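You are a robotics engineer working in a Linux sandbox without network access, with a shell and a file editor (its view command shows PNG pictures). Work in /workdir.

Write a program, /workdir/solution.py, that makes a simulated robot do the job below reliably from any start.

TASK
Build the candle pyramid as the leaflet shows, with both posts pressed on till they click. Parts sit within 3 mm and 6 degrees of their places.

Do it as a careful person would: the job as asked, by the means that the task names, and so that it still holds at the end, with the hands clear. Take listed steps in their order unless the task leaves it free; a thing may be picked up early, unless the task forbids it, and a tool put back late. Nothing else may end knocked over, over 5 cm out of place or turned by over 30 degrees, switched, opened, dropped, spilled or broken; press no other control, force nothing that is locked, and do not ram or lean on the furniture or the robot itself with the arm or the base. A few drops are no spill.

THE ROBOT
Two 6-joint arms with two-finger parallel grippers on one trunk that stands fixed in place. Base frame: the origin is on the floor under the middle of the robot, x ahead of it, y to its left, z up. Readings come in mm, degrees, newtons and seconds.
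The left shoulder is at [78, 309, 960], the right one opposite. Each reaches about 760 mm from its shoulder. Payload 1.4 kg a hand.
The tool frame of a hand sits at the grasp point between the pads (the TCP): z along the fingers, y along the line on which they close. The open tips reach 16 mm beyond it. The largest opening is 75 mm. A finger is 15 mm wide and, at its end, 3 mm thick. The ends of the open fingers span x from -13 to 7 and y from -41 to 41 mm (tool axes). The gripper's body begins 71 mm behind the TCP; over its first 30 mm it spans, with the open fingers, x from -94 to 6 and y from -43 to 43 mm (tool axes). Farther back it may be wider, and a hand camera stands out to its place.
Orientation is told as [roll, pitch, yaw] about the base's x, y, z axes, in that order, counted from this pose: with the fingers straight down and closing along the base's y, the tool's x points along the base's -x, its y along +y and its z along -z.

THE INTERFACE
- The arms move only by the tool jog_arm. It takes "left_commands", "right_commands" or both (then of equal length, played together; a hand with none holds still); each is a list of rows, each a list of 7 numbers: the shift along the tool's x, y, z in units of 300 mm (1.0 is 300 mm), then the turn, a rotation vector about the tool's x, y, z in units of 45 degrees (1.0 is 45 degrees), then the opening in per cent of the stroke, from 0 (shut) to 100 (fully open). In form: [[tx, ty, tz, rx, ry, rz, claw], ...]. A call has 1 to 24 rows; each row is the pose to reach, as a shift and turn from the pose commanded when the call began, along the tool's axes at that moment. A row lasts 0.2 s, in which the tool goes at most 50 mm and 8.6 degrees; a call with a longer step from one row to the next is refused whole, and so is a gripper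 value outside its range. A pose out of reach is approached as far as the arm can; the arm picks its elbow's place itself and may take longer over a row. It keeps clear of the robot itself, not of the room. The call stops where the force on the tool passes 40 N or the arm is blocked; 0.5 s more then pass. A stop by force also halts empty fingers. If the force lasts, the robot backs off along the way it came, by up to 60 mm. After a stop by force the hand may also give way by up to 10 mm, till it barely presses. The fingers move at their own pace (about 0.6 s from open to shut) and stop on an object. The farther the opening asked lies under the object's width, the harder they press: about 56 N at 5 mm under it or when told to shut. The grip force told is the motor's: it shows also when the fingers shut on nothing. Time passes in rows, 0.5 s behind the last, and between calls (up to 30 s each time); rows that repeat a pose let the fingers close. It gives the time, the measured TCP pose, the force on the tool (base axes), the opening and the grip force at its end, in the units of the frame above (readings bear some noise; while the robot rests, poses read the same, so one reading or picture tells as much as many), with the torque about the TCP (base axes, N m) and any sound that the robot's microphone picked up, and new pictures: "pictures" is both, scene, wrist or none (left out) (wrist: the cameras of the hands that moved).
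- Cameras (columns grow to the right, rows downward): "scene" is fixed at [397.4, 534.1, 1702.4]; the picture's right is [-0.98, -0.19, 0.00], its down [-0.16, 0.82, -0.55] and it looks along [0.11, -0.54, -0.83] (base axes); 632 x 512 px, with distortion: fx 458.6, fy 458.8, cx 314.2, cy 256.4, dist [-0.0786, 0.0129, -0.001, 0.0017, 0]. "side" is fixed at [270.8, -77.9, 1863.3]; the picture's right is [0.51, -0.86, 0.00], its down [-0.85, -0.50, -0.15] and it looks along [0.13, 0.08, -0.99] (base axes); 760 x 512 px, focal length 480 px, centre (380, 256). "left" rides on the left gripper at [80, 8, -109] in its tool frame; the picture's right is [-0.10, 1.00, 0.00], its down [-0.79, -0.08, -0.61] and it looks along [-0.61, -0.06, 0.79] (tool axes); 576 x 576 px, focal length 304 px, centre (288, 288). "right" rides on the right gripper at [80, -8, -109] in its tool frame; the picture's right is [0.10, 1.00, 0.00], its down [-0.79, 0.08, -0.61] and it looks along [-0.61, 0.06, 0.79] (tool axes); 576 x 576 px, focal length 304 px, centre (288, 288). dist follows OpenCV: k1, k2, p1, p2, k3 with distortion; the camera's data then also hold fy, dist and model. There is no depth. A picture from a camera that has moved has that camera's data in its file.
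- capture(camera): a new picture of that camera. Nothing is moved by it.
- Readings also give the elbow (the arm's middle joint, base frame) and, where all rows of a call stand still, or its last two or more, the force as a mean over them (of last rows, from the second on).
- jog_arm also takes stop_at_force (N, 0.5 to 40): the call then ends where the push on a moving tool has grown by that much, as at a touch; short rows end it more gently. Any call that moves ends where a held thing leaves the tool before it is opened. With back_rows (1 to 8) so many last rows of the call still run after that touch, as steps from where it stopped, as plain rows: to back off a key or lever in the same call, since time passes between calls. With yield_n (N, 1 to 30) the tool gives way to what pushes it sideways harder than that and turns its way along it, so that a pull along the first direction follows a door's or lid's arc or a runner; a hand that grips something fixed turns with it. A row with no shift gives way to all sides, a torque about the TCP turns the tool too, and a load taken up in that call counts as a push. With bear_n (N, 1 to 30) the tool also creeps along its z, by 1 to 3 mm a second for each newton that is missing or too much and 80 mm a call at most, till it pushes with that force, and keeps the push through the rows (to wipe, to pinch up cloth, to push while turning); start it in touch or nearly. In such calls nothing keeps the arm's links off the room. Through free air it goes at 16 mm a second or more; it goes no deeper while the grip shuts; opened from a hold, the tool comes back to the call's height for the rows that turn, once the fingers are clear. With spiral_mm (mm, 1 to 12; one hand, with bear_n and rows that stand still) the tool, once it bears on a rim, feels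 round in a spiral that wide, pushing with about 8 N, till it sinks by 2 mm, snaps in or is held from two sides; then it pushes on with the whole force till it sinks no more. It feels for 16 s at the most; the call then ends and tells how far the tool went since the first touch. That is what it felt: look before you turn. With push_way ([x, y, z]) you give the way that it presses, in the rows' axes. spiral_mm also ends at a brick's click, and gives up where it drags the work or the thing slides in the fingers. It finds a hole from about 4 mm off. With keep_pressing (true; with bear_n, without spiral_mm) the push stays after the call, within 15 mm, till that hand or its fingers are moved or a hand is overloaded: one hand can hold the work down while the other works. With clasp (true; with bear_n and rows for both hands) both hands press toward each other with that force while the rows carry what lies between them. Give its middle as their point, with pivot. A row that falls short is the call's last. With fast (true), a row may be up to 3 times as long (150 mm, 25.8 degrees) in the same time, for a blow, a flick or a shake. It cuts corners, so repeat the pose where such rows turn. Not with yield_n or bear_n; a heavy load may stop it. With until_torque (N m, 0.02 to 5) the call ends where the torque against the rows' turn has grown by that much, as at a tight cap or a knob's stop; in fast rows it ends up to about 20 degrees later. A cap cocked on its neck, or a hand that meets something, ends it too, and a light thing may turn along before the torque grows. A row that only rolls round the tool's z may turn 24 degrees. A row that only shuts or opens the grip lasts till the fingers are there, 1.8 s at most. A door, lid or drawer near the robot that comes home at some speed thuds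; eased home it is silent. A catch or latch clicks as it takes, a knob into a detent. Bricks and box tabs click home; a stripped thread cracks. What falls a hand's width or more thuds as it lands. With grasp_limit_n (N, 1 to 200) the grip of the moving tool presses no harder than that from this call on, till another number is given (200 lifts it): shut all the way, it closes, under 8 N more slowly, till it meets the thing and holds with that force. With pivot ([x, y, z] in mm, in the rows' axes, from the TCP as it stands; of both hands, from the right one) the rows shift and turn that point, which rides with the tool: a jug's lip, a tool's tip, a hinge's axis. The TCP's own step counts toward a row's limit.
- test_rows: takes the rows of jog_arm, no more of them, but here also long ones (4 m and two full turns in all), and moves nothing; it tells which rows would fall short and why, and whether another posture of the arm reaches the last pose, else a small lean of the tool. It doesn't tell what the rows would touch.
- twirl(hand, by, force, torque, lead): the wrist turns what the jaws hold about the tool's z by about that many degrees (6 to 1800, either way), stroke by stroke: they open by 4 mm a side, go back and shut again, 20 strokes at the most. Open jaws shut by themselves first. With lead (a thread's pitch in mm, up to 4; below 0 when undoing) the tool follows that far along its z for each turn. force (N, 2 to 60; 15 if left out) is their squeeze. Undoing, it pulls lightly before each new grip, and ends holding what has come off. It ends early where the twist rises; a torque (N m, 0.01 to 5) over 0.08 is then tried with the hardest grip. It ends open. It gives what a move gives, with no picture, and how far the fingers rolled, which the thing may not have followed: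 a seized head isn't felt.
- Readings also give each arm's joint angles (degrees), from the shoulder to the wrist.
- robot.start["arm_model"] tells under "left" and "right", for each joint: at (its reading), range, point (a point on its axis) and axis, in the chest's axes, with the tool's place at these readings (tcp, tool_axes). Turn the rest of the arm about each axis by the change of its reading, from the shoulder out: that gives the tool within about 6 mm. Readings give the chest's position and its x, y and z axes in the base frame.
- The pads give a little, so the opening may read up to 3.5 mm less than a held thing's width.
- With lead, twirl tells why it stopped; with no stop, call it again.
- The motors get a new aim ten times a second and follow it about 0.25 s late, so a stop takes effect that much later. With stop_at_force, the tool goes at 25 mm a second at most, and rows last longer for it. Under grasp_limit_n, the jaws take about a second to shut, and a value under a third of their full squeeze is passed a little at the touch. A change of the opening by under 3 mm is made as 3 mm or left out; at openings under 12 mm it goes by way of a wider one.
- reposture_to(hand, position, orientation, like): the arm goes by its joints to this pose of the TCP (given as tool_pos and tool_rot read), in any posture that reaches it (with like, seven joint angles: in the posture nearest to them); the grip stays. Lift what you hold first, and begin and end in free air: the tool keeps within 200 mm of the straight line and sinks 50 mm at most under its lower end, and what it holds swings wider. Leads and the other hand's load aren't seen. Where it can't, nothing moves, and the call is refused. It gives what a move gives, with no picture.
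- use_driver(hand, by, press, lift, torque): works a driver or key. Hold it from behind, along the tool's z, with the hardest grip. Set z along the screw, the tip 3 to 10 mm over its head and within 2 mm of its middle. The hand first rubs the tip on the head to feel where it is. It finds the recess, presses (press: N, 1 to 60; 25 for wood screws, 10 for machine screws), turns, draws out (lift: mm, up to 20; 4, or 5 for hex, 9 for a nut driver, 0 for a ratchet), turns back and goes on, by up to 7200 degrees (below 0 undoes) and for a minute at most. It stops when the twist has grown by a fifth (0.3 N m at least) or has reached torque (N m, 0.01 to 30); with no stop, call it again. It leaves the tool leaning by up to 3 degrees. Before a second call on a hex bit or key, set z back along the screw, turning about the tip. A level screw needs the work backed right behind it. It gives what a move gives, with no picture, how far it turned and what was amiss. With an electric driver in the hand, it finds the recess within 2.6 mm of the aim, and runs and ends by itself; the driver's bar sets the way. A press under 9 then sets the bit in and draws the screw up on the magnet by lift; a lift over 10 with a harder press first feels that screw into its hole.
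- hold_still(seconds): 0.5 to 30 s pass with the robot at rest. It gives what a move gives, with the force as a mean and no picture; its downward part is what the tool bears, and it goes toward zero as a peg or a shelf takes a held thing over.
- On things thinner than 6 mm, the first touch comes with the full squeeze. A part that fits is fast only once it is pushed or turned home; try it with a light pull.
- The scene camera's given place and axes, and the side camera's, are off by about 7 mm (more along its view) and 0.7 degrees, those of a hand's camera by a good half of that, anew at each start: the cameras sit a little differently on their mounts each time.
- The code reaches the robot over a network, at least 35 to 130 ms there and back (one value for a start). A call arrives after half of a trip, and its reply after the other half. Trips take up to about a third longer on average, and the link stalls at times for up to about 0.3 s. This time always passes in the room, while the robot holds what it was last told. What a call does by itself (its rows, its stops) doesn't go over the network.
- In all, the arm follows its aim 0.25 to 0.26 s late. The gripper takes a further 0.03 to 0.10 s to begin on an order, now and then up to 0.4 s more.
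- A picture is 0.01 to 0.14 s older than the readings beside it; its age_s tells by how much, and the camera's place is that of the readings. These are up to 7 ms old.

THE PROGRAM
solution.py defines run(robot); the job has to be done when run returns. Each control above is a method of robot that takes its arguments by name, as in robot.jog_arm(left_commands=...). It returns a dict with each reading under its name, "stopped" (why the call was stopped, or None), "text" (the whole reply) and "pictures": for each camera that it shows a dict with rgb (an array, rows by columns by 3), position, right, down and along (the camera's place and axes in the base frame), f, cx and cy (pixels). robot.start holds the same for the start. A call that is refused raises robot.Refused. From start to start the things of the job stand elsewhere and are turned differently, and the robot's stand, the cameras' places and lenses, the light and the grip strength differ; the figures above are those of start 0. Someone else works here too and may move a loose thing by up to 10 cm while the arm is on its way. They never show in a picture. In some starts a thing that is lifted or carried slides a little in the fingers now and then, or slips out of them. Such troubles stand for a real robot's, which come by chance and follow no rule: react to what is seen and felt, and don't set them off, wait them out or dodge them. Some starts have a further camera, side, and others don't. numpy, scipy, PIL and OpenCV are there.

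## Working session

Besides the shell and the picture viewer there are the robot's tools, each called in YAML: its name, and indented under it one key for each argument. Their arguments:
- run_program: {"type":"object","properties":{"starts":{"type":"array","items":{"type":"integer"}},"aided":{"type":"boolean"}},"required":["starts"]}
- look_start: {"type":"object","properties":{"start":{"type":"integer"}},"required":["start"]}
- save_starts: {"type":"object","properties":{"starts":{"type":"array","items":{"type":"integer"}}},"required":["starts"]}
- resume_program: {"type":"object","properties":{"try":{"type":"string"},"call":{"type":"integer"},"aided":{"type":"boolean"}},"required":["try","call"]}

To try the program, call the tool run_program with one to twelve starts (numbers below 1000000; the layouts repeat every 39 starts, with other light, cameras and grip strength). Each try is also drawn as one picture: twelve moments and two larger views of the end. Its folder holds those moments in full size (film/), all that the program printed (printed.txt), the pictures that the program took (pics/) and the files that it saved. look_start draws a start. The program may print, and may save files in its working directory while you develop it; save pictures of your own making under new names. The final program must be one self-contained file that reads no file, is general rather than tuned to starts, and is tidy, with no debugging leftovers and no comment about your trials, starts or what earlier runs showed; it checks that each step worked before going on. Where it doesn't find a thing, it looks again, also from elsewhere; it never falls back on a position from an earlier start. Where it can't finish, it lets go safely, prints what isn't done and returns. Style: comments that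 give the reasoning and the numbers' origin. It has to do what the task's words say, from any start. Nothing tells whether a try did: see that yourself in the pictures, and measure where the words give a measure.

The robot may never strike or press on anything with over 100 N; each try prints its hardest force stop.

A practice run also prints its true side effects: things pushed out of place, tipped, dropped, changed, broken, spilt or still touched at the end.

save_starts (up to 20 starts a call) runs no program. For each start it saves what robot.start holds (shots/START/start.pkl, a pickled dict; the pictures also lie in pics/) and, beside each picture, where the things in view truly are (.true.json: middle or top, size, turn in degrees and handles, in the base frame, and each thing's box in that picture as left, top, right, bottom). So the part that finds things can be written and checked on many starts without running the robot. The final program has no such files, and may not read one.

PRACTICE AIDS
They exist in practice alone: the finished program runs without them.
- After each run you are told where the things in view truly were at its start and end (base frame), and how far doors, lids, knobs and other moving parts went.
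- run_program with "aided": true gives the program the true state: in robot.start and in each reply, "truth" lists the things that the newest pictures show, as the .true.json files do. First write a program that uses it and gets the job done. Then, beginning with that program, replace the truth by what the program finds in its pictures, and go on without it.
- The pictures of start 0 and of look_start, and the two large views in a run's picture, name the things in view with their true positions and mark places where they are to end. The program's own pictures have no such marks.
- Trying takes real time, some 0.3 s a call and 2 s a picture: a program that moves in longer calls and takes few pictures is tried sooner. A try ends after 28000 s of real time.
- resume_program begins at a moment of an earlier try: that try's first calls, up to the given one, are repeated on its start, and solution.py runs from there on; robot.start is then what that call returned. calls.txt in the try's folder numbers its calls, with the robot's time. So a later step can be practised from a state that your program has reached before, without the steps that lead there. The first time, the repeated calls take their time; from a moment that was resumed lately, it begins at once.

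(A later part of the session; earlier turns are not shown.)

```bash
cd /workdir; cat src/80_job.py
```

```text
# --------------------------------------------------------------------------------------------
# Handling the parts
# --------------------------------------------------------------------------------------------

# The leaflet's steps: each part, what it sits on, where on that, and how deep it goes in.
STEPS = [(CUP, BASE, [(*ring, 22) for ring in RINGS], 8),
         (TURNTABLE, BASE, [(0, 0, 28)], 14),
         (SINGER, TURNTABLE, [(*peg, 6.6) for peg in SINGER_PEGS], 9),
         (CANDLE, CUP, [(0, 0, 13)], 14),
         (POST, BASE, [(*peg, 22) for peg in POST_PEGS], 14),
         (BAR, BASE, [(0, 0, 172.3)], 19.7),
         (SPINDLE, BASE, [(0, 0, 47.5)], 143),
         (FAN, SPINDLE, [(0, 0, 165.5)], 15)]
HUB_DEPTH = 20  # the last part of the spindle's way, inside the turntable's hub
FLEX = 0.5  # mm per newton by which a pushing hand reads lower than it is
SQUEEZE = {CANDLE: 18, POST: 200}  # newtons; wax is soft, and a post is pressed on by friction
PRESSES = (8, 14, 20, 25, 30, 33, 33)  # newtons; the task tells of 5 to about 25 for a push fit


def agreement(things):
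    """The last fit's score for several things together."""
    return sum(thing.score * thing.seen for thing in things) / (sum(t.seen for t in things) + 10)


def in_hand(arm, thing):
    """The mover for a held thing: it may slide along the pads and swing between them."""
    return [thing], arm.tool @ shift(z=8), (2.5, 0.5, 2.5, 1, 5, 1)


class Handler(Bench):
    """Takes things, keeps track of them and lets them go."""

    def locate(self, arm, thing, first):
        """Fits a loose thing to a new close picture. One picture tells the distance poorly, so a
        first look takes it from the ground, be that the table or a tray."""
        pictures, others, merits = [self.look(arm)], self.besides(thing), {}
        sight = pictures[0].pose[:3, 3] - thing.middle()
        skin = carry(thing.pose, [(0, 0, 0), *thing.kind.skin])
        foot = np.r_[skin[skin[:, 2] < skin[:, 2].min() + 1.6, :2].mean(0), skin[:, 2].min()]
        for level in (TABLE, TRAY) if first and foot[2] < TRAY + 7 else [foot[2]]:
            way = sight * (level - foot[2]) / max(sight[2], 60)
            trial = Thing(thing.kind, shift(*way) @ thing.pose)
            if first:
                snap(pictures, trial, others, 6)
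            tilt = 0.5 if lean(trial.pose) < 4 else 4
            fit(pictures, [trial], [resting(trial, 5 if first else 2, 0.7, tilt)], others)
            mapped = np.mean(self.floor[cell(foot + circle(11, 12))] == level)  # 0.5 at a tray's edge
            merits[trial] = trial.score - abs(way[2]) / 35 + 0.2 * mapped
        best = max(merits, key=merits.get)
        trace("  locate", best.middle() - thing.middle(), best.score, best.middle()[2])
        # The fingers hide much in a last look.
        if max(trial.score for trial in merits) < thing.kind.passing - (0.13 if first else 0.24):
            raise Hitch(f"the {thing.kind.name} is not where it was")
        thing.pose = best.pose

    def open_around(self, arm, thing, tool, width):
        """Opens the fingers wider than the least gap as long as the neighbours stay as far off."""
        q = arm.angles(tool)[0][None]
        spares = [spare for spare in (GAP, 9, 13)
                  if self.clearance(arm, q, width + 2 * spare, thing)[0][0] > spare - 4]
        arm.set_width(width + 2 * max([GAP - 3, *spares]))

    def lift(self, arm, least):
        """Rises straight up, and farther than least while the hand or its load is hemmed in."""
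        tools = raised(arm.tool, least + np.arange(0, 151, 30))
        q, allowed = arm.angles(tools)
        arm.slide(tools[np.where(allowed, np.minimum(self.free(arm, q), 5), -np.inf).argmax()])

    def grasp(self, arm, thing, hold):
        holds = HOLDS[thing.kind]
        width, point = holds.widths[hold], holds.pads[hold]
        self.aimed = tool = efforts(self, arm, thing, thing.pose, only=[hold])[1][0]
        relative, rise = inv(thing.pose) @ tool, rise_over(thing, thing.pose, tool)
        self.open_around(arm, thing, tool, width)
        self.travel(arm, arm.angles(raised(tool, rise))[0])
        self.locate(arm, thing, first=True)
        arm.wind_up(thing.pose @ relative, 2, PLUMB)
        arm.descend(thing.pose @ relative, point, 2)
        self.locate(arm, thing, first=False)
        for _ in range(3):
            arm.descend(thing.pose @ relative, point)
            trace("  at", gap(arm.tool, thing.pose @ relative, carry(arm.tool, point)))
            if norm(carry(arm.tool, point) - carry(thing.pose @ relative, point)) < 3:
                break
        opening = arm.width
        arm.squeeze(SQUEEZE.get(thing.kind, 35))
        trace("  width", arm.width, width)
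        if not 0.8 * width - 3.5 < arm.width < width + 2:  # the pads give by up to 3.5 mm
            arm.set_width(opening)
            raise Hitch(f"the fingers missed the {thing.kind.name}")
        # The pads centre the thing and square it up.
        grip = inv(arm.tool) @ thing.pose
        middle = carry(grip @ relative, point)
        across = (0, 1, 0) - grip[1, 2] * grip[:3, 2]
        if thing.kind is BAR and not point[0]:
            across = grip[:3, 0] * np.sign(grip[1, 0])
        elif abs(grip[1, 2]) > 0.5:  # held by its ends
            across = (0, 1, 0)
        squaring = np.r_[0, -middle[1], 0, np.degrees(np.cross(across, (0, 1, 0)))]
        arm.load, arm.hold, arm.grip = thing, hold, nudged(grip, squaring, middle)

    def release(self, arm):
        """Lets go and rises clear."""
        thing = arm.load
        with suppress(Hitch):
            arm.relax()
        thing.pose, arm.load = arm.tool @ arm.grip, None
        self.open_around(arm, thing, arm.tool, HOLDS[thing.kind].widths[arm.hold])
        self.lift(arm, rise_over(thing, thing.pose, arm.tool))

    def follow_load(self, arm, pictures):
        """Fits a held thing anew. Unless it is plainly where it was, all swings between the pads
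        are tried, with slides of up to 12 mm along them. A small change is the likelier one, the
        more so with one picture, which tells the distance poorly."""
        thing, pads, others = arm.load, arm.tool @ shift(z=8), self.besides(arm.load)
        start = inv(pads) @ thing.pose

        def oddness(trial):
            change = norm(gap(start, inv(pads) @ trial.pose, np.zeros(3)))
            return change / (600 if len(pictures) > 1 else 150)

        def merit(trial):
            fit(pictures, [trial], [in_hand(arm, trial)], others, (4, 3, 2, 1.5, 1, 1))
            return trial.score - oddness(trial)
        best = Thing(thing.kind, thing.pose)
        merits = {best: merit(best)}
        if merits[best] < 0.56 or thing.kind is SPINDLE:  # a thin rod fits fairly well one width off
            trials = [Thing(thing.kind, pads @ turn("y", swing) @ start)
                      for swing in np.linspace(-60, 60, 1 + 2 * int(thing.extent() / 2))]
            trials.sort(key=lambda trial: -snap(pictures, trial, others, 16, plane=pads @ turn("x", 90))
                        + oddness(trial))
            merits.update({trial: merit(trial) for trial in trials[:3]})
        best = max(merits, key=merits.get)
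        thing.pose, thing.score, arm.grip = best.pose, best.score, inv(arm.tool) @ best.pose
        trace("  load", thing.score, gap(start, inv(pads) @ thing.pose, np.zeros(3)), len(merits))

    def riders(self, host):
        """A thing and all that is built on it."""
        return [host] + [rider for thing in self.things if thing.host is host
                         for rider in self.riders(thing)]

    def move(self, host, pose):
        change = pose @ inv(host.pose)
        for thing in self.riders(host):
            thing.pose = change @ thing.pose

    def find_turn(self, pictures, host, most):
        """Tries all turns of a thing up to most degrees either way, favouring the last known."""
        start = host.pose

        def merit(yaw):
            self.move(host, start @ turn("z", yaw))
            return sum(snap(pictures, thing, self.things, 0) for thing in self.riders(host))
        yaws = np.arange(-most, most, 4 if host.kind is TURNTABLE else 1.5)
        merits = [merit(yaw) + 0.015 * (yaw == 0) for yaw in yaws]
        trace("  turn", yaws[np.argmax(merits)], max(merits) - np.median(merits))
        merit(yaws[np.argmax(merits)])

    def track(self, pictures, host, arm=None):
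        """Fits the pyramid, the part that is built on and what an arm holds to pictures from both
        hands. All ends up relative to the first camera, so the arms' own errors drop out."""
        def movers():
            return [(self.built(), self.base.pose, (3, 3, 2, 0.4, 0.4, 1.5))] + [
                ([each], each.pose, (2, 2, 2, 0.3, 0.3, 0.3)) for each in pictures[1:]]
        frame = [thing for thing in self.built() if thing.kind in (BASE, POST, BAR) or thing is host]
        starts = [(each, each.pose) for each in self.built() + pictures]
        shaded = host.kind is SPINDLE or not self.loose(FAN)  # the fan may hide all the rest
        for reach in (5, 12):
            fit(pictures, frame, movers(), self.things, (*range(reach, 3, -2), 3, 2))
            if agreement(frame) > 0.33 or shaded and sum(thing.seen for thing in frame) < 100:
                break
            for each, pose in starts:
                each.pose = pose
        else:
            raise Hitch("the pyramid is not where it was")
        if host.kind is TURNTABLE:  # it spins at a touch
            self.find_turn(pictures, host, 60)
        held = [arm.load] if arm else []
        if arm:
            self.follow_load(arm, pictures)
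        plays = [(self.riders(host), host.pose, (0.6, 0.6, 0.5, 0.7, 0.7, 4))]
        fit(pictures, frame + held, movers() + plays * (host is not self.base)
            + [in_hand(arm, thing) for thing in held], self.things, (3, 2, 1.5, 1, 1))
        trace("  track", agreement(frame), *[x for t in held for x in (t.score, gap(arm.tool @ arm.grip, t.pose, t.pose[:3, 3]))])
        if arm:
            arm.grip = inv(arm.tool) @ arm.load.pose

    def over(self, arm, pose, depth):
        """Carries the load to above a pose. Returns its spin about the pose's axis."""
        thing = arm.load
        (cost,), (self.aimed,) = efforts(self, arm, thing, pose, depth, [arm.hold])
        if not np.isfinite(cost):
            raise Hitch(f"the {thing.kind.name}'s place is blocked")
        spin = turn("z", bearing((inv(pose) @ self.aimed @ arm.grip)[:, 1]) - 90)
        if thing.kind is BAR:
            spin = turn("z", 180 * (spin[0, 0] < 0))
        self.travel(arm, arm.before(shift(z=depth + 4 + 8 * (thing.kind is SPINDLE)) @ self.aimed, 3.2))
        return spin

    def put_down(self, arm, pose):
        """Sets the load on the ground and finds how it has come to rest."""
        thing = arm.load
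        pose = pose @ self.over(arm, pose, 0)
        self.follow_load(arm, [self.look(arm)])
        point = carry(arm.grip, (0, 0, 0 if lean(pose) < 5 else thing.kind.height / 2))
        goal = shift(z=-2) @ pose @ inv(arm.grip)
        arm.wind_up(goal, 2, PLUMB)
        for stages in (2, 1):
            arm.descend(goal, point, stages)
        self.release(arm)
        self.locate(arm, thing, first=True)

    def place(self, host, place):
        """A seat's pose. It is upright and turned like the base, whatever its host's turn."""
        return shift(*carry(host.pose, place) - self.base.pose[:3, 3]) @ self.base.pose


class Insertion:
    """Puts an arm's load into its seat while the other hand's camera watches from the side.
    Heights are those of the load over its seat."""

    def __init__(self, bench, arm, host, place):
        self.bench, self.arm, self.watcher = bench, arm, arm.partner
        self.thing, self.host, self.place = arm.load, host, place
        self.steering = TURNING if self.thing.kind is BAR else STEERING
        self.spin, self.side_view = np.eye(4), None

    def goal(self, height):
        seat = self.bench.place(self.host, self.place)
        return seat @ shift(z=height) @ self.spin @ inv(self.arm.grip)

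    def foot(self):
        return self.arm.grip[:3, 3]

    def miss(self, height):
        goal = self.goal(height)
        return gap(goal, self.arm.tool, carry(goal, self.foot()))

    def pictures(self):
        """One from each hand. The watcher stands still, so what was learnt of its pose holds on."""
        own, side_view = self.bench.look(self.arm), self.bench.look(self.watcher)
        if self.side_view:
            side_view.pose = self.side_view.pose @ inv(self.side_view.reckoned()) @ side_view.pose
        self.side_view = side_view
        return [own, side_view]

    def look(self):
        self.bench.track(self.pictures(), self.host, self.arm)
        trace("  look", self.miss(0))
        if self.thing.score < 0.25:
            raise Hitch(f"the {self.thing.kind.name} is not to be seen in the hand")
        # The room around the hand has been checked for the planned hold only.
        if self.thing.kind is not BAR and lean(inv(self.bench.aimed) @ self.goal(0)) > 14:
            raise Hitch(f"the {self.thing.kind.name} has swung in the fingers")

    def approach(self, depth):
        bench, arm, seat = self.bench, self.arm, self.bench.place(self.host, self.place)
        self.spin = bench.over(arm, seat, depth)
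        mouth = carry(seat, np.r_[circle(13, 8, depth + 2), circle(16, 8, depth + 20)])
        if self.thing.kind is FAN:  # only a level look gets under its vanes
            self.thing.pose = seat @ shift(z=depth)
            mouth = carry(seat, np.r_[circle(9, 8, -12), circle(9, 8, 0)])
        bench.best_view(self.watcher, mouth, (220, 260, 310, 370), (arm.tool @ arm.mount)[:3, 3],
                        arm.angles(self.goal(0))[0])
        self.look()

    def enter(self, depth):
        """One try at the seat's mouth. Returns whether the foot has gone in."""
        # The spindle's foot swings far at a small turn of the wrist, so it is lined up higher.
        arm, long = self.arm, self.thing.kind is SPINDLE
        above, inside = (depth + 9, depth - 11) if long else (depth + 1, 0)
        arm.wind_up(self.goal(above), 3.2, self.steering)
        for stages in (3, 2):
            arm.descend(self.goal(above), self.foot(), stages, self.steering)
            self.look()
        for _ in range(3 if long else 1):
            arm.descend(self.goal(above), self.foot(), 1, self.steering)
            trace("  mouth", self.miss(depth))
            if norm(self.miss(0)[:2]) < 2.5:
                break
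        if self.miss(depth)[2] > 4:
            arm.descend(self.goal(depth), self.foot(), 1, self.steering)
            trace("  mouth", self.miss(depth))
        # The wrist rests while the foot enters, so that a chamfer can steer it.
        arm.descend(self.goal(depth - 6), self.foot(), 1, SHOULDER)
        trace("  sunk", self.miss(depth))
        for newtons in (0, 2, 4, 6):
            if self.miss(inside)[2] + FLEX * newtons < 1.5 or norm(self.miss(0)[:2]) > 5:
                break
            arm.descend(self.goal(inside - 2), self.foot(), 1, self.steering, newtons)
            trace("  again", self.miss(depth))
        arm.relax()
        trace("  relaxed", self.miss(depth))
        if not self.entered(depth):  # the part may have turned in the fingers on its way in
            self.look()
        return self.entered(depth)

    def entered(self, depth):
        """Beside its bush, the spindle's foot would get 4.5 mm below the mouth as well."""
        least = 8 if self.thing.kind is SPINDLE else 4
        return self.miss(depth)[2] < -least and norm(self.miss(0)[:2]) < 5

    def thread(self):
        """Lowers the spindle through the bush. Returns whether its foot has gone into the hub."""
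        for height in (HUB_DEPTH + 25, HUB_DEPTH + 12, 0):
            self.arm.slide(self.goal(height))
            self.look()
        return self.miss(0)[2] < HUB_DEPTH - 8

    def press(self):
        """Pushes a post down, harder each time. Returns whether it has clicked."""
        for newtons in PRESSES:
            if "snap" not in self.arm.sounds:
                self.arm.press(self.foot(), newtons)
                trace("  press", newtons, self.miss(0), self.arm.sounds, self.arm.strain(self.foot(), newtons))
        return "snap" in self.arm.sounds


    def run(self, depth):
        kind, self.arm.sounds = self.thing.kind, ""
        self.approach(depth)
        for _ in range(6):
            if self.enter(depth):
                break
            self.bench.lift(self.arm, 15)
            self.look()
        else:
            raise Hitch(f"the {kind.name} does not go in")
        if kind is SPINDLE and not any(self.thread() for _ in range(4)):
            raise Hitch("the spindle does not find the turntable's hub")
        if kind is POST and not self.press():
            raise Hitch("the post does not click")
```

```bash
cd /workdir; cat src/10_poses.py src/20_arm.py
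```

```text
from contextlib import suppress
from copy import copy
from itertools import chain, islice, product

import cv2
import numpy as np
from scipy.ndimage import distance_transform_edt
from scipy.optimize import least_squares
from scipy.sparse.csgraph import dijkstra
from scipy.spatial.distance import cdist
from scipy.spatial.transform import Rotation

# --------------------------------------------------------------------------------------------
# Poses are 4 x 4 matrices in mm; angles are in degrees. Most helpers also take stacks of them.
# --------------------------------------------------------------------------------------------

norm, inv = np.linalg.norm, np.linalg.inv


def shift(x=0.0, y=0.0, z=0.0):
    place = np.stack(np.broadcast_arrays(x, y, z), -1)
    pose = np.tile(np.eye(4), place.shape[:-1] + (1, 1))
    pose[..., :3, 3] = place
    return pose


def turn(axis, degrees):
    i, j = {"x": (1, 2), "y": (2, 0), "z": (0, 1)}[axis]
    angle = np.radians(degrees)
    pose = np.tile(np.eye(4), np.shape(angle) + (1, 1))
    pose[..., i, i] = pose[..., j, j] = np.cos(angle)
    pose[..., j, i], pose[..., i, j] = np.sin(angle), -np.sin(angle)
    return pose


def carry(pose, points):
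    """Points given in the frame of a pose, in the frame that the pose is given in."""
    return np.asarray(points) @ np.swapaxes(pose[..., :3, :3], -1, -2) + (
        pose[..., None, :3, 3] if pose.ndim > 2 else pose[:3, 3])


def nudged(pose, step, centre):
    """The pose after a shift (step[:3]) and a turn (rotation vector step[3:]) about a centre."""
    move = shift(*(centre + step[:3]))
    move[:3, :3] = Rotation.from_rotvec(step[3:], degrees=True).as_matrix()
    return move @ shift(*-centre) @ pose


def gap(start, end, centre):
    """The step that nudged() needs to get from one pose to another."""
    move = end @ inv(start)
    return np.r_[carry(move, centre) - centre,
                 Rotation.from_matrix(move[:3, :3]).as_rotvec(degrees=True)]


def bearing(vector):
    return np.degrees(np.arctan2(vector[..., 1], vector[..., 0]))


def lean(pose):
    """Angle between a pose's z axis and the vertical."""
    return np.degrees(np.arccos(np.clip(pose[..., 2, 2], -1, 1)))


def circle(radius, count, height=0.0):
    angle = np.arange(count) * 2 * np.pi / count
    return np.c_[radius * np.cos(angle), radius * np.sin(angle), np.full(count, height)]


FINGERS_DOWN = turn("y", 180)


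def hand_pose(place, yaw, tilt):
    """A tool pose whose fingers close level and point ahead of straight down by tilt."""
    return shift(*place) @ turn("z", yaw) @ turn("y", -np.asarray(tilt)) @ FINGERS_DOWN


# --------------------------------------------------------------------------------------------
# The arms
# --------------------------------------------------------------------------------------------

# Link lengths and joint ranges are those of robot.start["arm_model"]; the ranges are cut by the
# few degrees that an aim has to lie ahead of a joint, and so that the elbow never locks straight.
WRIST_TO_TOOL = turn("y", 90) @ shift(44, 0, 166.3)
UPPER_ARM, FOREARM = 264.0, np.hypot(245, 60)
LOWEST = np.array([-140, -80, 30, -84, 7, -113])
HIGHEST = np.array([165, 110, 168, 84, 173, 113])
# Per joint, in degrees: how far the aim must lead before friction lets the link go, and how far
# the motor, whose angle is what is read, runs ahead of the link in the gears' play.
FRICTION = np.array([0.5, 1.35, 1.1, 1.2, 0.92, 0.75])
BALANCE = np.array([0, -0.15, -0.4, 0, 0, 0])  # the middle of that band, against the arm's weight
PLAY = np.array([0.25, 0.08, 0.04, 0.06, 0.06, 0.08])
TRAIL = np.array([0.35, 0, 0.4, 1, 1, 0.85])  # rows by which the joints trail the shoulder
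SAG = np.array([0.7, 0.35, 0.45])  # degrees that the lifting joints give with the arm stretched out
STIFFNESS = np.array([80, 80, 80, 10, 10, 10])  # N m per radian, from torque readings against lead
STROKE = 75.0
# One stage of a run-in, about 8.5 mm down, and the joints that steer it: shoulder and wrist.
RUN_IN = np.array([0, 1.1, 0, -0.8, 0.6, 0.4])
SHOULDER, PLUMB, STEERING, TURNING = np.array([[0, 1, 0, 0, 0, 0], [0, 1, 0, 1, 0, 0],
                                               [0, 1, 0, 1, 1, 0], [0, 1, 0, 1, 1, 1]])


class Hitch(Exception):
    """A step did not work as planned; the caller may look again and try anew."""


def links(sign, q):
    """Poses of the elbow, the wrist and the tool; sign is 1 for the left arm, -1 for the right."""
    q = np.moveaxis(np.asarray(q, float), -1, 0)
    elbow = (shift(60, 300 * sign, 960) @ turn("z", -sign * q[0]) @ shift(20) @ turn("y", q[1])
             @ shift(z=UPPER_ARM) @ turn("y", q[2] - 90))
    wrist = elbow @ shift(245, 0, 60) @ turn("y", q[3])
    tool = wrist @ shift(74) @ turn("z", sign * (q[4] - 90)) @ turn("x", -sign * q[5])
    return elbow, wrist, tool @ WRIST_TO_TOOL


def angles(sign, tool):
    """The inverse of links(). A pose that is too far away yields a straight elbow."""
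    flange = tool @ inv(WRIST_TO_TOOL)
    centre = flange[..., :3, 3] - [60, 300 * sign, 960]
    swing = bearing(centre)
    flange = turn("z", -swing) @ flange
    pitch = np.arctan2(-flange[..., 2, 0], flange[..., 0, 0])
    sweep = np.degrees(np.arcsin(np.clip(flange[..., 1, 0], -1, 1)))
    rest = turn("z", -sweep) @ turn("y", -np.degrees(pitch)) @ flange
    roll = np.degrees(np.arctan2(rest[..., 2, 1], rest[..., 1, 1]))
    out = np.hypot(centre[..., 0], centre[..., 1]) - 20 - 74 * np.cos(pitch)
    up = centre[..., 2] + 74 * np.sin(pitch)
    bend = np.arccos(np.clip(
        (out ** 2 + up ** 2 - UPPER_ARM ** 2 - FOREARM ** 2) / (2 * UPPER_ARM * FOREARM), -1, 1))
    shoulder = np.degrees(np.arctan2(out, up) - np.arctan2(FOREARM * np.sin(bend),
                                                           UPPER_ARM + FOREARM * np.cos(bend)))
    elbow = np.degrees(bend + np.arctan2(60, 245))
    return np.stack([-sign * swing, shoulder, elbow, np.degrees(pitch) - shoulder - elbow + 90,
                     90 + sign * sweep, -sign * roll], -1)


def joint_errors(flaws, q):
    """How far the links truly stand from their readings: six zero errors, and a sag of the three
    lifting joints that grows with the reach of the weight they carry."""
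    upper, fore, hand = np.moveaxis(np.radians(np.cumsum(q[..., 1:4], -1) - [0, 90, 90]), -1, 0)
    hand = np.cos(hand) * (74 + 70 * np.sin(np.radians(q[..., 4])))
    fore = 1.25 * (245 * np.cos(fore) + 60 * np.sin(fore)) + hand
    upper = 1.6 * UPPER_ARM * np.sin(upper) + fore
    errors = flaws[:6] + np.zeros_like(q)
    errors[..., 1:4] += flaws[6:9] * np.stack([upper / 800, fore / 400, hand / 150], -1)
    return errors


class Arm:
    """One arm. Poses are true ones, as far as the calibration knows; q holds the links' angles as
    the robot counts them, and aim the angles that the motors were last told."""

    def __init__(self, robot, side):
        self.robot, self.side, self.partner = robot, side, None
        self.sign = 1 if side == "left" else -1
        self.flaws, self.trunk = np.r_[np.zeros(6), SAG], np.eye(4)
        self.grey = np.array([0.05, -0.12])  # the table's usual hue, till it has been measured
        self.claw, self.sounds = 100.0, ""
        self.load = self.hold = self.grip = None  # what is held, how, and its pose in the tool frame
        self.note(robot.start, stopped=True)
        self.astray = True  # whether the robot's own aim may differ from this one
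        self.mount = self.given_mount = (inv(links(self.sign, self.aim)[2])
                                         @ camera_pose(robot.start["pictures"][side]))

    def note(self, reply, stopped=False):
        """Takes in the readings. After a stop, the aim is at or near the pose that is read."""
        roll, pitch, yaw = reply[self.side + "_tool_rot"]
        self.note_pose(shift(*reply[self.side + "_tool_pos"]) @ turn("z", yaw) @ turn("y", pitch)
                       @ turn("x", roll) @ FINGERS_DOWN, stopped)
        self.width = reply[self.side + "_width"]
        self.sounds += reply.get("heard", "")

    def note_pose(self, read, stopped=False):
        motors = angles(self.sign, read)
        if stopped:
            self.aim = motors
        self.q = motors - PLAY * np.tanh((self.aim - motors) / 0.4)

    @property
    def tool(self):
        return self.links(self.q)[2]

    def links(self, q):
        return [self.trunk @ link for link in links(self.sign, q + joint_errors(self.flaws, q))]

    def angles(self, tool):
        """Angles that put the tool at a pose, and whether the joints allow them."""
        true = angles(self.sign, inv(self.trunk) @ tool)
        q = true - joint_errors(self.flaws, true - joint_errors(self.flaws, true))
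        return q, ((q > LOWEST) & (q < HIGHEST)).all(-1) & (true[..., 2] > 20)

    def send(self, aims, **options):
        """Plays joint aims as rows, each counted from the aim at the start of its call."""
        for first in range(0, len(aims), 24):
            batch = np.array(aims[first:first + 24])
            steps = inv(links(self.sign, self.aim)[2]) @ links(self.sign, batch)[2]
            turns = Rotation.from_matrix(steps[:, :3, :3]).as_rotvec(degrees=True)
            rows = np.c_[steps[:, :3, 3] / 300, turns / 45, np.full(len(batch), self.claw)]
            try:
                reply = self.robot.jog_arm(**{self.side + "_commands": rows.tolist()}, **options)
            except self.robot.Refused as refusal:
                raise Hitch(f"the {self.side} arm refused a move: {refusal}") from refusal
            self.aim = batch[-1]
            trouble = reply["stopped"] or ("out of reach" in reply["text"] and "out of reach")
            for arm in self, self.partner:  # a stop resets the aims of both
                arm.note(reply, bool(trouble))
                if trouble or arm.astray:
                    arm.restate()
            if self.load and self.width < 1:
                self.load, trouble = None, f"the {self.load.kind.name} has slipped out"
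            if trouble:
                raise Hitch(f"the {self.side} arm stopped: {trouble}")

    def restate(self):
        """Tells the robot the aim outright, as rows alone would carry a difference on for good."""
        pose, self.astray = links(self.sign, self.aim)[2] @ inv(FINGERS_DOWN), True
        with suppress(self.robot.Refused):
            reply = self.robot.reposture_to(
                hand=self.side, position=pose[:3, 3].tolist(), like=np.insert(self.aim, 2, 0).tolist(),
                orientation=Rotation.from_matrix(pose[:3, :3]).as_euler("xyz", degrees=True).tolist())
            self.astray = bool(reply["stopped"])
            self.note(reply, self.astray)

    def rows_between(self, start, end, pace, ahead=0):
        """Steps of at most pace mm; a degree counts as 5.5 mm, as in a row's limits. A long move
        starts and ends gently, so that the soft arm does not swing. Each joint is told its way so
        many rows ahead."""
        count = 1
        while True:
            parts = np.minimum((np.arange(1, count + 1)[:, None] + ahead) / count, 1)
            path = start + (end - start) * (parts if count < 5 else np.sin(parts * np.pi / 2) ** 2)
            tools = links(self.sign, np.r_[[start], path])[2]
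            steps = inv(tools[:-1]) @ tools[1:]
            degrees = max(np.degrees(Rotation.from_matrix(steps[:, :3, :3]).magnitude()).max(),
                          abs(np.diff(np.r_[[start], path], axis=0)).max())
            longest = max(norm(steps[:, :3, 3], axis=1).max(), 5.5 * degrees)
            if longest <= pace:
                return list(path)
            count += 1

    def follow(self, path, pace, rest=0):
        """Moves the links through a list of angles, good to a few mm. Each joint's aim runs ahead
        by most of its friction, and the move first waits for the joints that have to turn back.
        In a fast move the joints that trail the others are also told their way earlier."""
        aims, last, lead = [self.aim], self.q, self.aim - self.q
        for q in path:
            way = np.sign(q - last) * (abs(q - last) > 0.1)
            needed = 0.8 * way * FRICTION + BALANCE
            lead, before = np.where(way * (needed - lead) > 0, needed, lead), lead
            if len(aims) == 1 and abs(lead - before).max() > 0.6:
                aims += self.rows_between(self.aim, last + lead, 40)
                aims += aims[-1:] * (pace < 20)
            aims += self.rows_between(aims[-1], q + lead, pace, TRAIL * (pace >= 20))
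            last = q
        self.send(aims[1:] + aims[-1:] * rest)

    def closest(self, tool):
        """The angles that come closest to a pose, using a part of the reserve that the planned
        limits leave. A degree counts as a mm, so the hand leans before it leaves its way."""
        q, bounds = self.angles(tool)[0], (LOWEST - 3, HIGHEST + 3)
        if (q == np.clip(q, *bounds)).all():
            return q
        best = least_squares(lambda q: gap(self.links(q)[2], tool, tool[:3, 3]),
                             np.clip(q, *bounds), bounds=bounds)
        if norm(best.fun) > 12:
            raise Hitch(f"the {self.side} arm cannot reach along a line")
        return best.x

    def slide(self, goal, pace=10):
        """Goes straight to a pose, by way of postures about 15 mm apart."""
        start = self.tool
        step = gap(start, goal, start[:3, 3])
        count = 1 + int(max(norm(step[:3]) / 15, norm(step[3:]) / 6))
        self.follow([self.closest(nudged(start, step * part, start[:3, 3]))
                     for part in np.arange(1, count + 1) / count], pace)

    def relax(self):
        """Takes the strain off whatever the hand is holding."""
        self.send(self.rows_between(self.aim, self.q + BALANCE, 25))

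    def rates(self, point):
        """Shift of a point (tool frame) and turn of the tool per degree of each joint."""
        tools = self.links(self.q + np.eye(7, 6, -1) / 100)[2]
        return np.transpose([gap(tools[0], t, carry(tools[0], point)) * 100 for t in tools[1:]])

    def before(self, goal, stages, steering=STEERING):
        """The posture from which so many stages of descend() lead to a pose."""
        return self.angles(goal)[0] - stages * RUN_IN * steering

    def wind_up(self, goal, stages, steering):
        self.slide(self.links(self.before(goal, stages, steering))[2], 12)

    def descend(self, goal, point, stages=1, steering=STEERING, newtons=0):
        """Takes the next of the stages that bring a point (tool frame) to its place at a goal pose.

        A joint that turns back has to cross its friction band, whose width is known only to some
        mm at the tool, while one that goes on keeps its lead and follows within about 1 mm. So as
        few joints as possible steer, each in one direction, and the others are left at rest."""
        weights = np.array([1, 1, 1, 0, 0, 1.2 * steering[5]])  # a degree of yaw is 1.2 mm at a post
        rates = weights[:, None] * self.rates(point) * steering
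        error = weights * gap(self.tool, goal, carry(self.tool, point))
        step = np.linalg.solve(rates.T @ rates + 0.06 * np.eye(6), rates.T @ error) / stages
        way = np.sign(step) * (abs(step) > 0.08)
        taut = way * (self.aim - self.q - BALANCE) / FRICTION
        lead = way * FRICTION * np.where((taut > 0.4) & (taut < 1.7), (1 + taut) / 2, 1) + BALANCE
        self.send(np.linspace(self.aim, self.q + step + lead + self.strain(point, newtons), 5)[1:])

    def strain(self, point, newtons):
        """The leads with which a point (tool frame) pushes straight down. The joints are springs of
        unlike stiffness: an aim straight below would fold the wrist and shove the work away."""
        return np.degrees(np.degrees(-newtons * self.rates(point)[2] / 1000) / STIFFNESS)

    def press(self, point, newtons):
        """Pushes down for half a second. The robot ends a hard push as blocked, which does no harm."""
        rest = self.q + self.strain(point, 2)
        ramp = self.rows_between(rest, self.q + self.strain(point, newtons), 42)
        with suppress(Hitch):
            self.send([rest, *ramp, ramp[-1], ramp[-1], *ramp[-2::-1], rest])

    def set_width(self, width):
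        self.claw = float(np.clip(width / STROKE * 100, 0, 100))
        self.send([self.aim])

    def squeeze(self, newtons):
        """Under 8 N the fingers shut slowly, so a round thing that they meet off its middle is
        only pushed aside, not shot away. The full force comes after that."""
        self.claw = 0.0
        for limit in (7, newtons):
            self.send([self.aim] * 2, grasp_limit_n=limit)


def camera_pose(picture):
    """The camera's pose: x to the picture's right, y down it, z along the view."""
    pose = shift(*picture["position"])
    pose[:3, :3] = Rotation.from_matrix(
        np.transpose([picture["right"], picture["down"], picture["along"]])).as_matrix()
    return pose
```

```bash
cd /workdir; cat src/30_shapes.py src/40_vision.py
```

```text
# --------------------------------------------------------------------------------------------
# The things' shapes. Sizes are in mm, measured by fitting these outlines to calibrated pictures.
# --------------------------------------------------------------------------------------------

TABLE, TRAY = 740.0, 749.0
# The slab that the arms stand on overhangs the table. Its size is as test_rows tells it.
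SLAB_FRONT, SLAB_LEVELS = 160.0, np.array([795.0, 857.0])


def slab_distance(points):
    x, _, z = np.moveaxis(points, -1, 0)
    return np.hypot(np.maximum(x - SLAB_FRONT, 0), z - np.clip(z, *SLAB_LEVELS))


def behind_slab(points, eyes, margin):
    """Which sight lines pass through the slab, or within a margin before it."""
    ways = eyes - points
    parts = np.clip((SLAB_LEVELS - points[..., 2:]) / (ways[..., 2:] + 1e-9), 0, 1)
    return (points[..., :1] + parts * ways[..., :1] < SLAB_FRONT + margin).any(-1) & (
        points[..., 2] < SLAB_LEVELS[1])


def lathe(*profile, at=(0, 0), rims=(), drawn=True):
    """A turned piece: (radius, height) from the bottom up. Rims are further circles that show,
    such as a bore's mouth. A piece that is not drawn only hides things and is kept clear of."""
    return np.array(profile, float), np.array([*at, 0.0]), rims, drawn


class Kind:
    """A shape, with its z axis up and its origin under it, prepared for drawing its outline.

    marks are heights on the axis around which, out to about patch, the thing shows a colour.
    rests are the leans at which it lies on flat ground, and props typical ones at which it lies
    with one side up on something else."""

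    def __init__(self, name, pieces, colour=None, marks=(), patch=6, rests=(0,), props=(),
                 block=None, period=0, passing=0.5):
        self.name, self.colour, self.marks, self.patch = name, colour, marks, patch
        self.rests, self.props = rests, props
        self.passing = 0.36 if colour == "brass" else passing  # as a score; gleam hides many edges
        self.period = period  # degrees after which the shape repeats about z; 0 if it is round
        cones, flanks, creases = [], [], []
        for profile, at, rims, drawn in pieces:
            for (r0, z0), (r1, z1) in zip(profile, profile[1:]):
                if z1 > z0:
                    slope = (r1 - r0) / (z1 - z0)
                    cones.append((*at[:2], z0, z1, r0, slope))
                    count = drawn * int((z1 - z0) ** 0.75 * 0.8 + 0.3)
                    flanks += [(*at[:2], z0 + rise, r0 + slope * rise, slope)
                               for rise in (np.arange(count) + 0.5) * (z1 - z0) / max(count, 1)]
            sides = np.diff(np.r_[[[0, profile[0, 1]]], profile, [[0, profile[-1, 1]]]], axis=0)
            normals = sides[:, ::-1] * [1, -1] / norm(sides, axis=1)[:, None]
            if drawn:
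                creases += [self.crease(at, *corner, *normals[i:i + 2])
                            for i, corner in enumerate(profile)]
            creases += [self.crease(at, *rim, (0, 1), (0, -1)) for rim in rims]
        if block:
            creases += self.block_edges(np.array(block, float))
        self.cones, self.flanks = np.array(cones), np.reshape(flanks, (-1, 5))
        self.creases = np.concatenate(creases) if creases else np.zeros((0, 4, 3))
        self.height = self.cones[:, 3].max()
        self.radii = self.cones[:, 4] + np.maximum(
            self.cones[:, 5] * (self.cones[:, 3] - self.cones[:, 2]), 0)
        self.radius = (norm(self.cones[:, :2], axis=1) + self.radii).max()
        # Points all over the surface, to keep a carried thing clear of others.
        self.skin = np.concatenate([
            circle(radius, 6 + int(radius / 2.5), z) + (x, y, 0) for x, y, z0, z1, r0, slope in cones
            for z in np.linspace(z0, z1, 2 + int((z1 - z0) / 20))
            for radius in np.arange(r0 + slope * (z - z0), 0, -25)])

    def rise(self, tilt):
        """The origin's height over the ground at a lean."""
        return max(-carry(turn("y", tilt), self.skin)[:, 2].min(), 0)

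    @staticmethod
    def crease(at, radius, height, below, above):
        """Points of a circle, each with its tangent and the normals of the faces that meet there."""
        out, up = circle(1, int(10 * np.sqrt(radius))), np.array([0, 0, 1.0])
        return np.stack([at + radius * out + height * up, np.cross(up, out),
                         below[0] * out + below[1] * up, above[0] * out + above[1] * up], 1)

    @staticmethod
    def block_edges(size):
        edges, axes = [], np.eye(3)
        for i, j, k in ((0, 1, 2), (1, 2, 0), (2, 0, 1)):
            for a, b in ((1, 1), (1, -1), (-1, 1), (-1, -1)):
                middle = (a * axes[j] + b * axes[k] + axes[2]) * size / 2
                edges.append([(middle + axes[i] * size * part, axes[i] * a * b, a * axes[j], b * axes[k])
                              for part in np.linspace(-0.45, 0.45, int(size[i] ** 0.65))])
        return edges

    def outline(self, eye):
        """Points and tangents of the edges that face an eye: creases and the cones' contours."""
        points, tangents, first, second = np.swapaxes(self.creases, 0, 1)
        faces = ((eye - points) * first).sum(1) > 0, ((eye - points) * second).sum(1) > 0
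        convex = (np.cross(first, second) * tangents).sum(1) * np.where(self.period == 180, 0, 1) <= 1e-9
        sharp = (first * second).sum(1) < 0.85
        keep = (faces[0] ^ faces[1]) & convex | faces[0] & faces[1] & sharp
        toward = eye - self.flanks[:, :3]
        radius, slope = self.flanks[:, 3:4], self.flanks[:, 4:5]
        cosine = (radius + slope * toward[:, 2:]) / norm(toward[:, :2], axis=1, keepdims=True)
        grazed = abs(cosine[:, 0]) < 1
        points, tangents = [points[keep]], [tangents[keep]]
        for side in (-1, 1):
            angle = np.radians(bearing(toward)) + side * np.arccos(np.clip(cosine[:, 0], -1, 1))
            out = np.c_[np.cos(angle), np.sin(angle), 0 * angle]
            points.append((self.flanks[:, :3] + radius * out)[grazed])
            tangents.append((slope * out + [0, 0, 1])[grazed])
        return np.concatenate(points), np.concatenate(tangents)


RINGS = [(70, 55), (70, -55), (-70, 55), (-70, -55)]
POST_PEGS = [(0, 70), (0, -70)]
SINGER_PEGS = circle(33, 3)[:, :2]

BASE = Kind("base", [
    lathe((108, 6), (108, 18.7), (105, 22)),
    lathe((15.7, 22), (15.7, 27.5), (2.9, 27.5), (2.9, 40.4), (1.3, 42)),
    *[lathe((15.55, 22), (15.55, 30), at=at, rims=[(12.3, 30)]) for at in RINGS],
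    *[lathe((4, 22), (4, 34.5), (2.5, 36), at=at) for at in POST_PEGS]],
    "brass", marks=[27], patch=13, period=180)
CUP = Kind("cup", [lathe((10.3, 0), (10.3, 9), (17, 11), (17, 13), (9.6, 13), (9.6, 27.3),
                         rims=[(8, 27.3)])],
           "brass", marks=[13], patch=14, rests=(0, 54, 115), props=[28])
SINGER = Kind("singer", [lathe((9.5, 0), (8.8, 28.5), (5, 33.5), (6.8, 37.5), (6.4, 43.5), (8.4, 43.5),
                               (8.4, 44.6), (5.9, 44.6), (5.9, 51.8), rims=[(8.8, 28.5)])],
              "red", marks=[6, 18], patch=9, rests=(0, 90), props=[60],
              passing=0.44)  # its black hat may be lost in shadow
CANDLE = Kind("candle", [lathe((7, 0), (7, 62.5), (2, 72.7)), lathe((1, 72), (1, 78), drawn=False)],
              "brass", marks=[24, 40, 56], rests=(0, 90))
TURNTABLE = Kind("turntable", [
    lathe((50, 1.5), (50, 6.6)), lathe((8.8, 6.6), (8.8, 39.6), rims=[(6.8, 39.6)]),
    *[lathe((2.7, 6.6), (2.7, 14.7), (1.7, 15.7), at=at) for at in SINGER_PEGS]],
    "green", marks=[6], patch=40, props=(12, 28), period=120)
POST = Kind("post", [lathe((9.9, 0), (9.9, 32), (7.5, 35.5), (9.9, 40.5), (7.5, 46.5), (9.9, 50.2),
                           (9.9, 150.3), (3.85, 150.3), (3.85, 167), (1.9, 170))],
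            "wood", marks=[60, 90, 120, 145], rests=(0, 90), props=[12])
BAR = Kind("bar", [
    lathe((7.3, 13.5), (7.3, 18), rims=[(5.8, 18)]),
    *[lathe((11.5, 0), (11.5, 13.5), at=(0, y), drawn=False, rims=[(4.15, 13.5)] * (abs(y) == 70))
      for y in (-76, -70, -52, -35, -17, 0, 17, 35, 52, 70, 76)]],
    "brass", marks=[17], block=(24, 172, 13.5), period=180)
SPINDLE = Kind("spindle", [lathe((2.35, 0), (2.35, 150), (6.8, 150), (6.8, 165.8), (2.2, 165.8),
                                 (2.2, 178.5), (1.1, 180.5))],
               "brass", marks=[158], rests=(0, 88))
FAN = Kind("fan", [lathe((13.7, 11.5), (13.7, 17.3), (8.6, 20.2), (8.6, 35.3), (4.9, 39.6)),
                   lathe((83, 0), (83, 11), drawn=False)], "red", marks=[18, 30], patch=10, props=[10])
# The slender things come standing in or on wooden holders, which stay on the trays.
HOLDERS = {CANDLE: Kind("holder", [lathe((12, 0), (12, 14), drawn=False)]),
           POST: Kind("holder", [lathe((4, 0), (4, 13), drawn=False)]),
           SPINDLE: Kind("holder", [lathe((10.5, 0), (10.5, 40), drawn=False)])}


class Thing:
    def __init__(self, kind, pose):
        self.kind, self.pose = kind, pose
        self.score, self.seen = 0.0, 0  # from the last fit
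        self.host = self.seat = None  # once built in: the thing that it sits on, and where

    def middle(self):
        return carry(self.pose, (0, 0, self.kind.height / 2))

    def extent(self):
        return np.hypot(self.kind.radius, self.kind.height / 2)

    def hides(self, points, eye):
        """Which points' sight lines cut one of the cones, shrunk so that its own edges stay."""
        lengths = norm(eye - points, axis=1, keepdims=True)
        way = (eye - points) / lengths
        close = norm(np.cross(self.middle() - points, way), axis=1) < self.extent()
        if close.any():
            x, y, z0, z1, r0, slope = self.kind.cones.T
            px, py, pz = carry(inv(self.pose), points[close]).T[..., None]
            dx, dy, dz = (way[close] @ self.pose[:3, :3] + 1e-9).T[..., None]
            ends = (z0 + 0.1 - pz) / dz, (z1 - 0.1 - pz) / dz
            enter = np.maximum(np.minimum(*ends), 0.3)
            leave = np.minimum(np.maximum(*ends), lengths[close])
            px, py, r, dr = px - x, py - y, r0 - 0.35 + slope * (pz - z0), slope * dz
            a, b, c = dx * dx + dy * dy - dr * dr, px * dx + py * dy - r * dr, px * px + py * py - r * r
            inside = [(a * s + 2 * b) * s + c < 0
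                      for s in (enter, leave, np.clip(-b / (a + 1e-12), enter, leave))]
            close[close] = (np.any(inside, 0) & (leave > enter)).any(1)
        return close

    def distance(self, points):
        """From points to the thing, its cones taken as cylinders; negative inside."""
        x, y, z0, z1 = self.kind.cones.T[:4]
        px, py, pz = carry(inv(self.pose), points).T[..., None]
        out, beyond = np.hypot(px - x, py - y) - self.kind.radii, np.maximum(z0 - pz, pz - z1)
        return (np.hypot(np.maximum(out, 0), np.maximum(beyond, 0))
                + np.minimum(np.maximum(out, beyond), 0)).min(1)


def hand_spheres(width):
    """Groups of spheres (x, y, z, radius) that fill the hand, in the tool frame: two fingers, the
    body, the wrist and the camera on its stalk. The fingers were measured in side views."""
    finger = []
    for z in (14.5, 9, 2, -7, -18, -31, -46, -62):
        back, radius = [np.interp(z, (-62, -50, -10, 16), sizes)
                        for sizes in ((-90, -66, -30, -7), (13, 12.2, 3.7, 1.5))]
        finger += [(x, width / 2 + radius, z, radius)
                   for x in np.linspace(back + radius, 7 - radius, 4)]
    body = [(x, y, -85, 20) for x in (-77, -44, -11) for y in (-27, 0, 27)]
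    wrist = [(-77, 0, -105, 16)] + [(-44, 0, z, 32) for z in (-115, -145, -175)]
    camera = [(x, 0, -122, 7) for x in (0, 15, 30, 45, 60)] + [(87, 0, -118, 24)]
    return [np.array(group) for group in (finger, np.multiply(finger, (1, -1, 1, 1)), body, wrist, camera)]


def arm_spheres(arm, q, width):
    """The hand's groups, the forearm and the wrist with its motor in the base frame, for one set
    of angles or a stack."""
    elbow, wrist, tool = arm.links(q)
    forearm = np.array([(x, 0, min(x, 60), 42) for x in (0, 50, 100, 150, 200, 245)])
    motors = np.array([(35, 0, 0, 40), (74, 0, 0, 40), (68, 0, 40, 36), (68, 0, 72, 39)])
    return [(carry(frame, group[:, :3]), group[:, 3]) for frame, group in
            zip([tool] * 5 + [elbow, wrist], hand_spheres(width) + [forearm, motors])]


# --------------------------------------------------------------------------------------------
# Pictures, and fitting outlines to them
# --------------------------------------------------------------------------------------------

def sample(image, pixels):
    """Values between the pixels of an image that is stored in thousandths."""
    return cv2.remap(image, pixels.astype(np.float32), None, cv2.INTER_LINEAR,
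                     borderMode=cv2.BORDER_REPLICATE) * np.float32(1e-3)


class Picture:
    """A hand camera's picture. Its pose starts as the arm's calibration has it."""

    def __init__(self, arm, raw, arms):
        self.arm, self.focal = arm, raw["f"]
        self.centre = np.array([raw["cx"], raw["cy"]]) - 0.5
        self.postures = {each: (each.q.copy(), each.width) for each in arms}
        # The square root evens out the contrast of edges in light and in shadow.
        tone = cv2.GaussianBlur(np.sqrt(raw["rgb"].astype(np.float32) + 4), (0, 0), 0.6)
        across, down = (cv2.Sobel(tone, -1, *order) / 8 for order in ((1, 0), (0, 1)))
        # Edge strength with its doubled direction, so that both polarities count alike.
        grain = cv2.GaussianBlur(np.dstack([(across ** 2 - down ** 2).sum(2),
                                            (2 * across * down).sum(2)]), (0, 0), 0.8)
        grain /= norm(grain, axis=2, keepdims=True) + 0.06
        self.tone, self.grain = np.int16(1000 * tone), np.int16(1000 * grain)
        self.refresh()

    def reckoned(self):
        return self.arm.links(self.postures[self.arm][0])[2] @ self.arm.mount

    def refresh(self):
        """Takes over the latest calibration, and masks what the arms cover."""
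        self.pose = self.reckoned()
        self.masked = np.zeros(self.tone.shape[:2], np.uint8)
        for arm, posture in self.postures.items():
            for centres, radii in arm_spheres(arm, *posture)[:4 if arm is self.arm else None]:
                corners = (centres[:, None] + (1.25 * radii + 1.2)[:, None, None]
                           * (circle(1, 8) @ self.pose[:3, :3].T)).reshape(-1, 3)
                pixels, depths = self.project(corners)
                if (depths > 15).sum() > 2:
                    hull = cv2.convexHull(pixels[depths > 15].round().astype(np.int32))
                    cv2.fillConvexPoly(self.masked, hull, 1)

    def project(self, points):
        local = (points - self.pose[:3, 3]) @ self.pose[:3, :3]
        return local[..., :2] / np.maximum(local[..., 2:], 1) * self.focal + self.centre, local[..., 2]

    def shows(self, points, things=()):
        pixels, depths = self.project(points)
        shown = (depths > 30) & ((pixels > 4) & (pixels < len(self.tone) - 5)).all(1)
        shown[shown] = self.masked[tuple(pixels[shown].round().astype(int).T[::-1])] == 0
        shown &= ~behind_slab(points, self.pose[:3, 3], 6)
        for thing in things:
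            shown[shown] = ~thing.hides(points[shown], self.pose[:3, 3])
        return shown

    def edges(self, thing, others):
        """A thing's visible edge points: places, pixels, normals in the picture, and the rates at
        which a shift in space moves them along these normals."""
        eye = self.pose[:3, 3]
        points, tangents = thing.kind.outline(carry(inv(thing.pose), eye))
        points, tangents = carry(thing.pose, points), tangents @ thing.pose[:3, :3].T
        way = (thing.middle() - eye) / norm(thing.middle() - eye)
        shown = self.shows(points, [thing] + [
            other for other in others if other is not thing
            and norm(np.cross(other.middle() - eye, way)) < other.extent() + thing.extent()])
        points, tangents = points[shown], tangents[shown]
        pixels, depths = self.project(points)
        planes = np.cross(points - eye, tangents)
        planes /= norm(planes @ self.pose[:3, :2], axis=1, keepdims=True) + 1e-9
        return points, pixels, planes @ self.pose[:3, :2], planes * self.focal / depths[:, None]

    def search(self, pixels, normals, spread):
        """For each point the offset of the likeliest edge along its normal, and its weight."""
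        offsets = np.arange(-int(5 * spread + 4), int(5 * spread + 5)) / 2
        line = pixels[:, None] + normals[:, None] * offsets[:, None]
        sideways = normals[:, None, ::-1] * [1, -1]
        tones = sum(sample(self.tone, line + side * sideways) for side in (-1, 0, 1)) / 3
        slopes = norm(tones[:, 3:] - tones[:, :-3], axis=2) / 1.5
        before, slope, after = slopes[:, :-2], slopes[:, 1:-1], slopes[:, 2:]
        peak = (slope >= before) & (slope > after)
        places = offsets[2:-3] + 0.25 + 0.25 * peak * (before - after) / np.minimum(
            before - 2 * slope + after, -1e-6)
        best = np.arange(len(pixels)), (peak * slope * np.exp(-0.5 * (places / spread) ** 2)).argmax(1)
        strength = (peak * slope)[best] ** 2
        return places[best], strength / (strength + 0.25)


def fit(pictures, things, movers, others, spreads=(3, 2, 1.5, 1, 1)):
    """Moves things and cameras till the things' outlines lie on the pictures' edges.

    Each mover is (members, frame, sigmas): its members move as one, and sigmas say how far it may
    be off along and about the frame's axes. Each thing is told how many points of its outline
    were seen, and as its score the share of them that meet an edge: 0.5 to 0.8 in a true fit."""
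    prior = np.concatenate([sigmas for _, _, sigmas in movers]).astype(float) ** -2
    frames, total = [frame for _, frame, _ in movers], np.zeros(len(prior))
    for spread in spreads:
        rows, offsets, weights, owners = [], [], [], []
        for picture in pictures:
            for number, thing in enumerate(things):
                points, pixels, normals, rates = picture.edges(thing, others)
                if len(points):
                    offset, weight = picture.search(pixels, normals, spread)
                    rows.append(np.hstack([
                        ((thing in members) - (picture in members)) * np.c_[
                            rates @ frame[:3, :3],
                            np.radians(np.cross(points - frame[:3, 3], rates)) @ frame[:3, :3]]
                        for (members, _, _), frame in zip(movers, frames)]))
                    offsets, weights, owners = [*offsets, offset], [*weights, weight], [
                        *owners, np.full(len(points), number)]
        if not rows:
            for thing in things:
                thing.score, thing.seen = 0.0, 0
            return
        rows, offsets, weights, owners = map(np.concatenate, (rows, offsets, weights, owners))
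        step = np.zeros(len(prior))
        for _ in range(5):
            trust = weights / (1 + ((offsets - rows @ step) / (0.4 * spread)) ** 2) / spread ** 2
            step = np.linalg.solve(rows.T @ (rows * trust[:, None]) + np.diag(prior),
                                   rows.T @ (trust * offsets) - prior * total)
        total += step
        for index, (members, _, _) in enumerate(movers):
            moved = frames[index] @ nudged(np.eye(4), step[6 * index:6 * index + 6], np.zeros(3))
            for member in members:
                member.pose = moved @ inv(frames[index]) @ member.pose
            frames[index] = moved
    hits = weights * (abs(offsets - rows @ step) < 0.8)
    for number, thing in enumerate(things):
        thing.seen = (owners == number).sum()
        thing.score = hits[owners == number].sum() / (thing.seen + 10)


def snap(pictures, thing, others, steps=8, levels=(0,), plane=np.eye(4)):
    """Shifts a thing over the ground, or another plane, to where its outline best meets edges of
    the same direction. This reaches farther than fit(). Returns the mean agreement."""
    views = [(picture, *picture.edges(thing, others)[1:]) for picture in pictures]
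    nearest = min(norm(picture.pose[:3, 3] - thing.middle()) for picture in pictures)
    shifts = np.arange(-steps, steps + 1) * nearest / 180
    grid = np.stack(np.meshgrid(shifts, shifts, levels), -1).reshape(-1, 3) @ plane[:3, :3].T
    votes, count = np.zeros(len(grid)), 10
    for picture, pixels, normals, _ in views:
        if len(pixels):
            moves = picture.project(thing.middle() + grid)[0] - picture.project(thing.middle())[0]
            doubled = np.c_[normals[:, 0] ** 2 - normals[:, 1] ** 2, 2 * normals.prod(1)]
            alike = (sample(picture.grain, pixels + moves[:, None]) * doubled).sum(2)
            votes, count = votes + np.maximum(alike, 0).sum(1), count + len(pixels)
    best = np.argmax(votes - 1e-3 * norm(grid, axis=1))
    thing.pose = shift(*grid[best]) @ thing.pose
    return votes[best] / count
```

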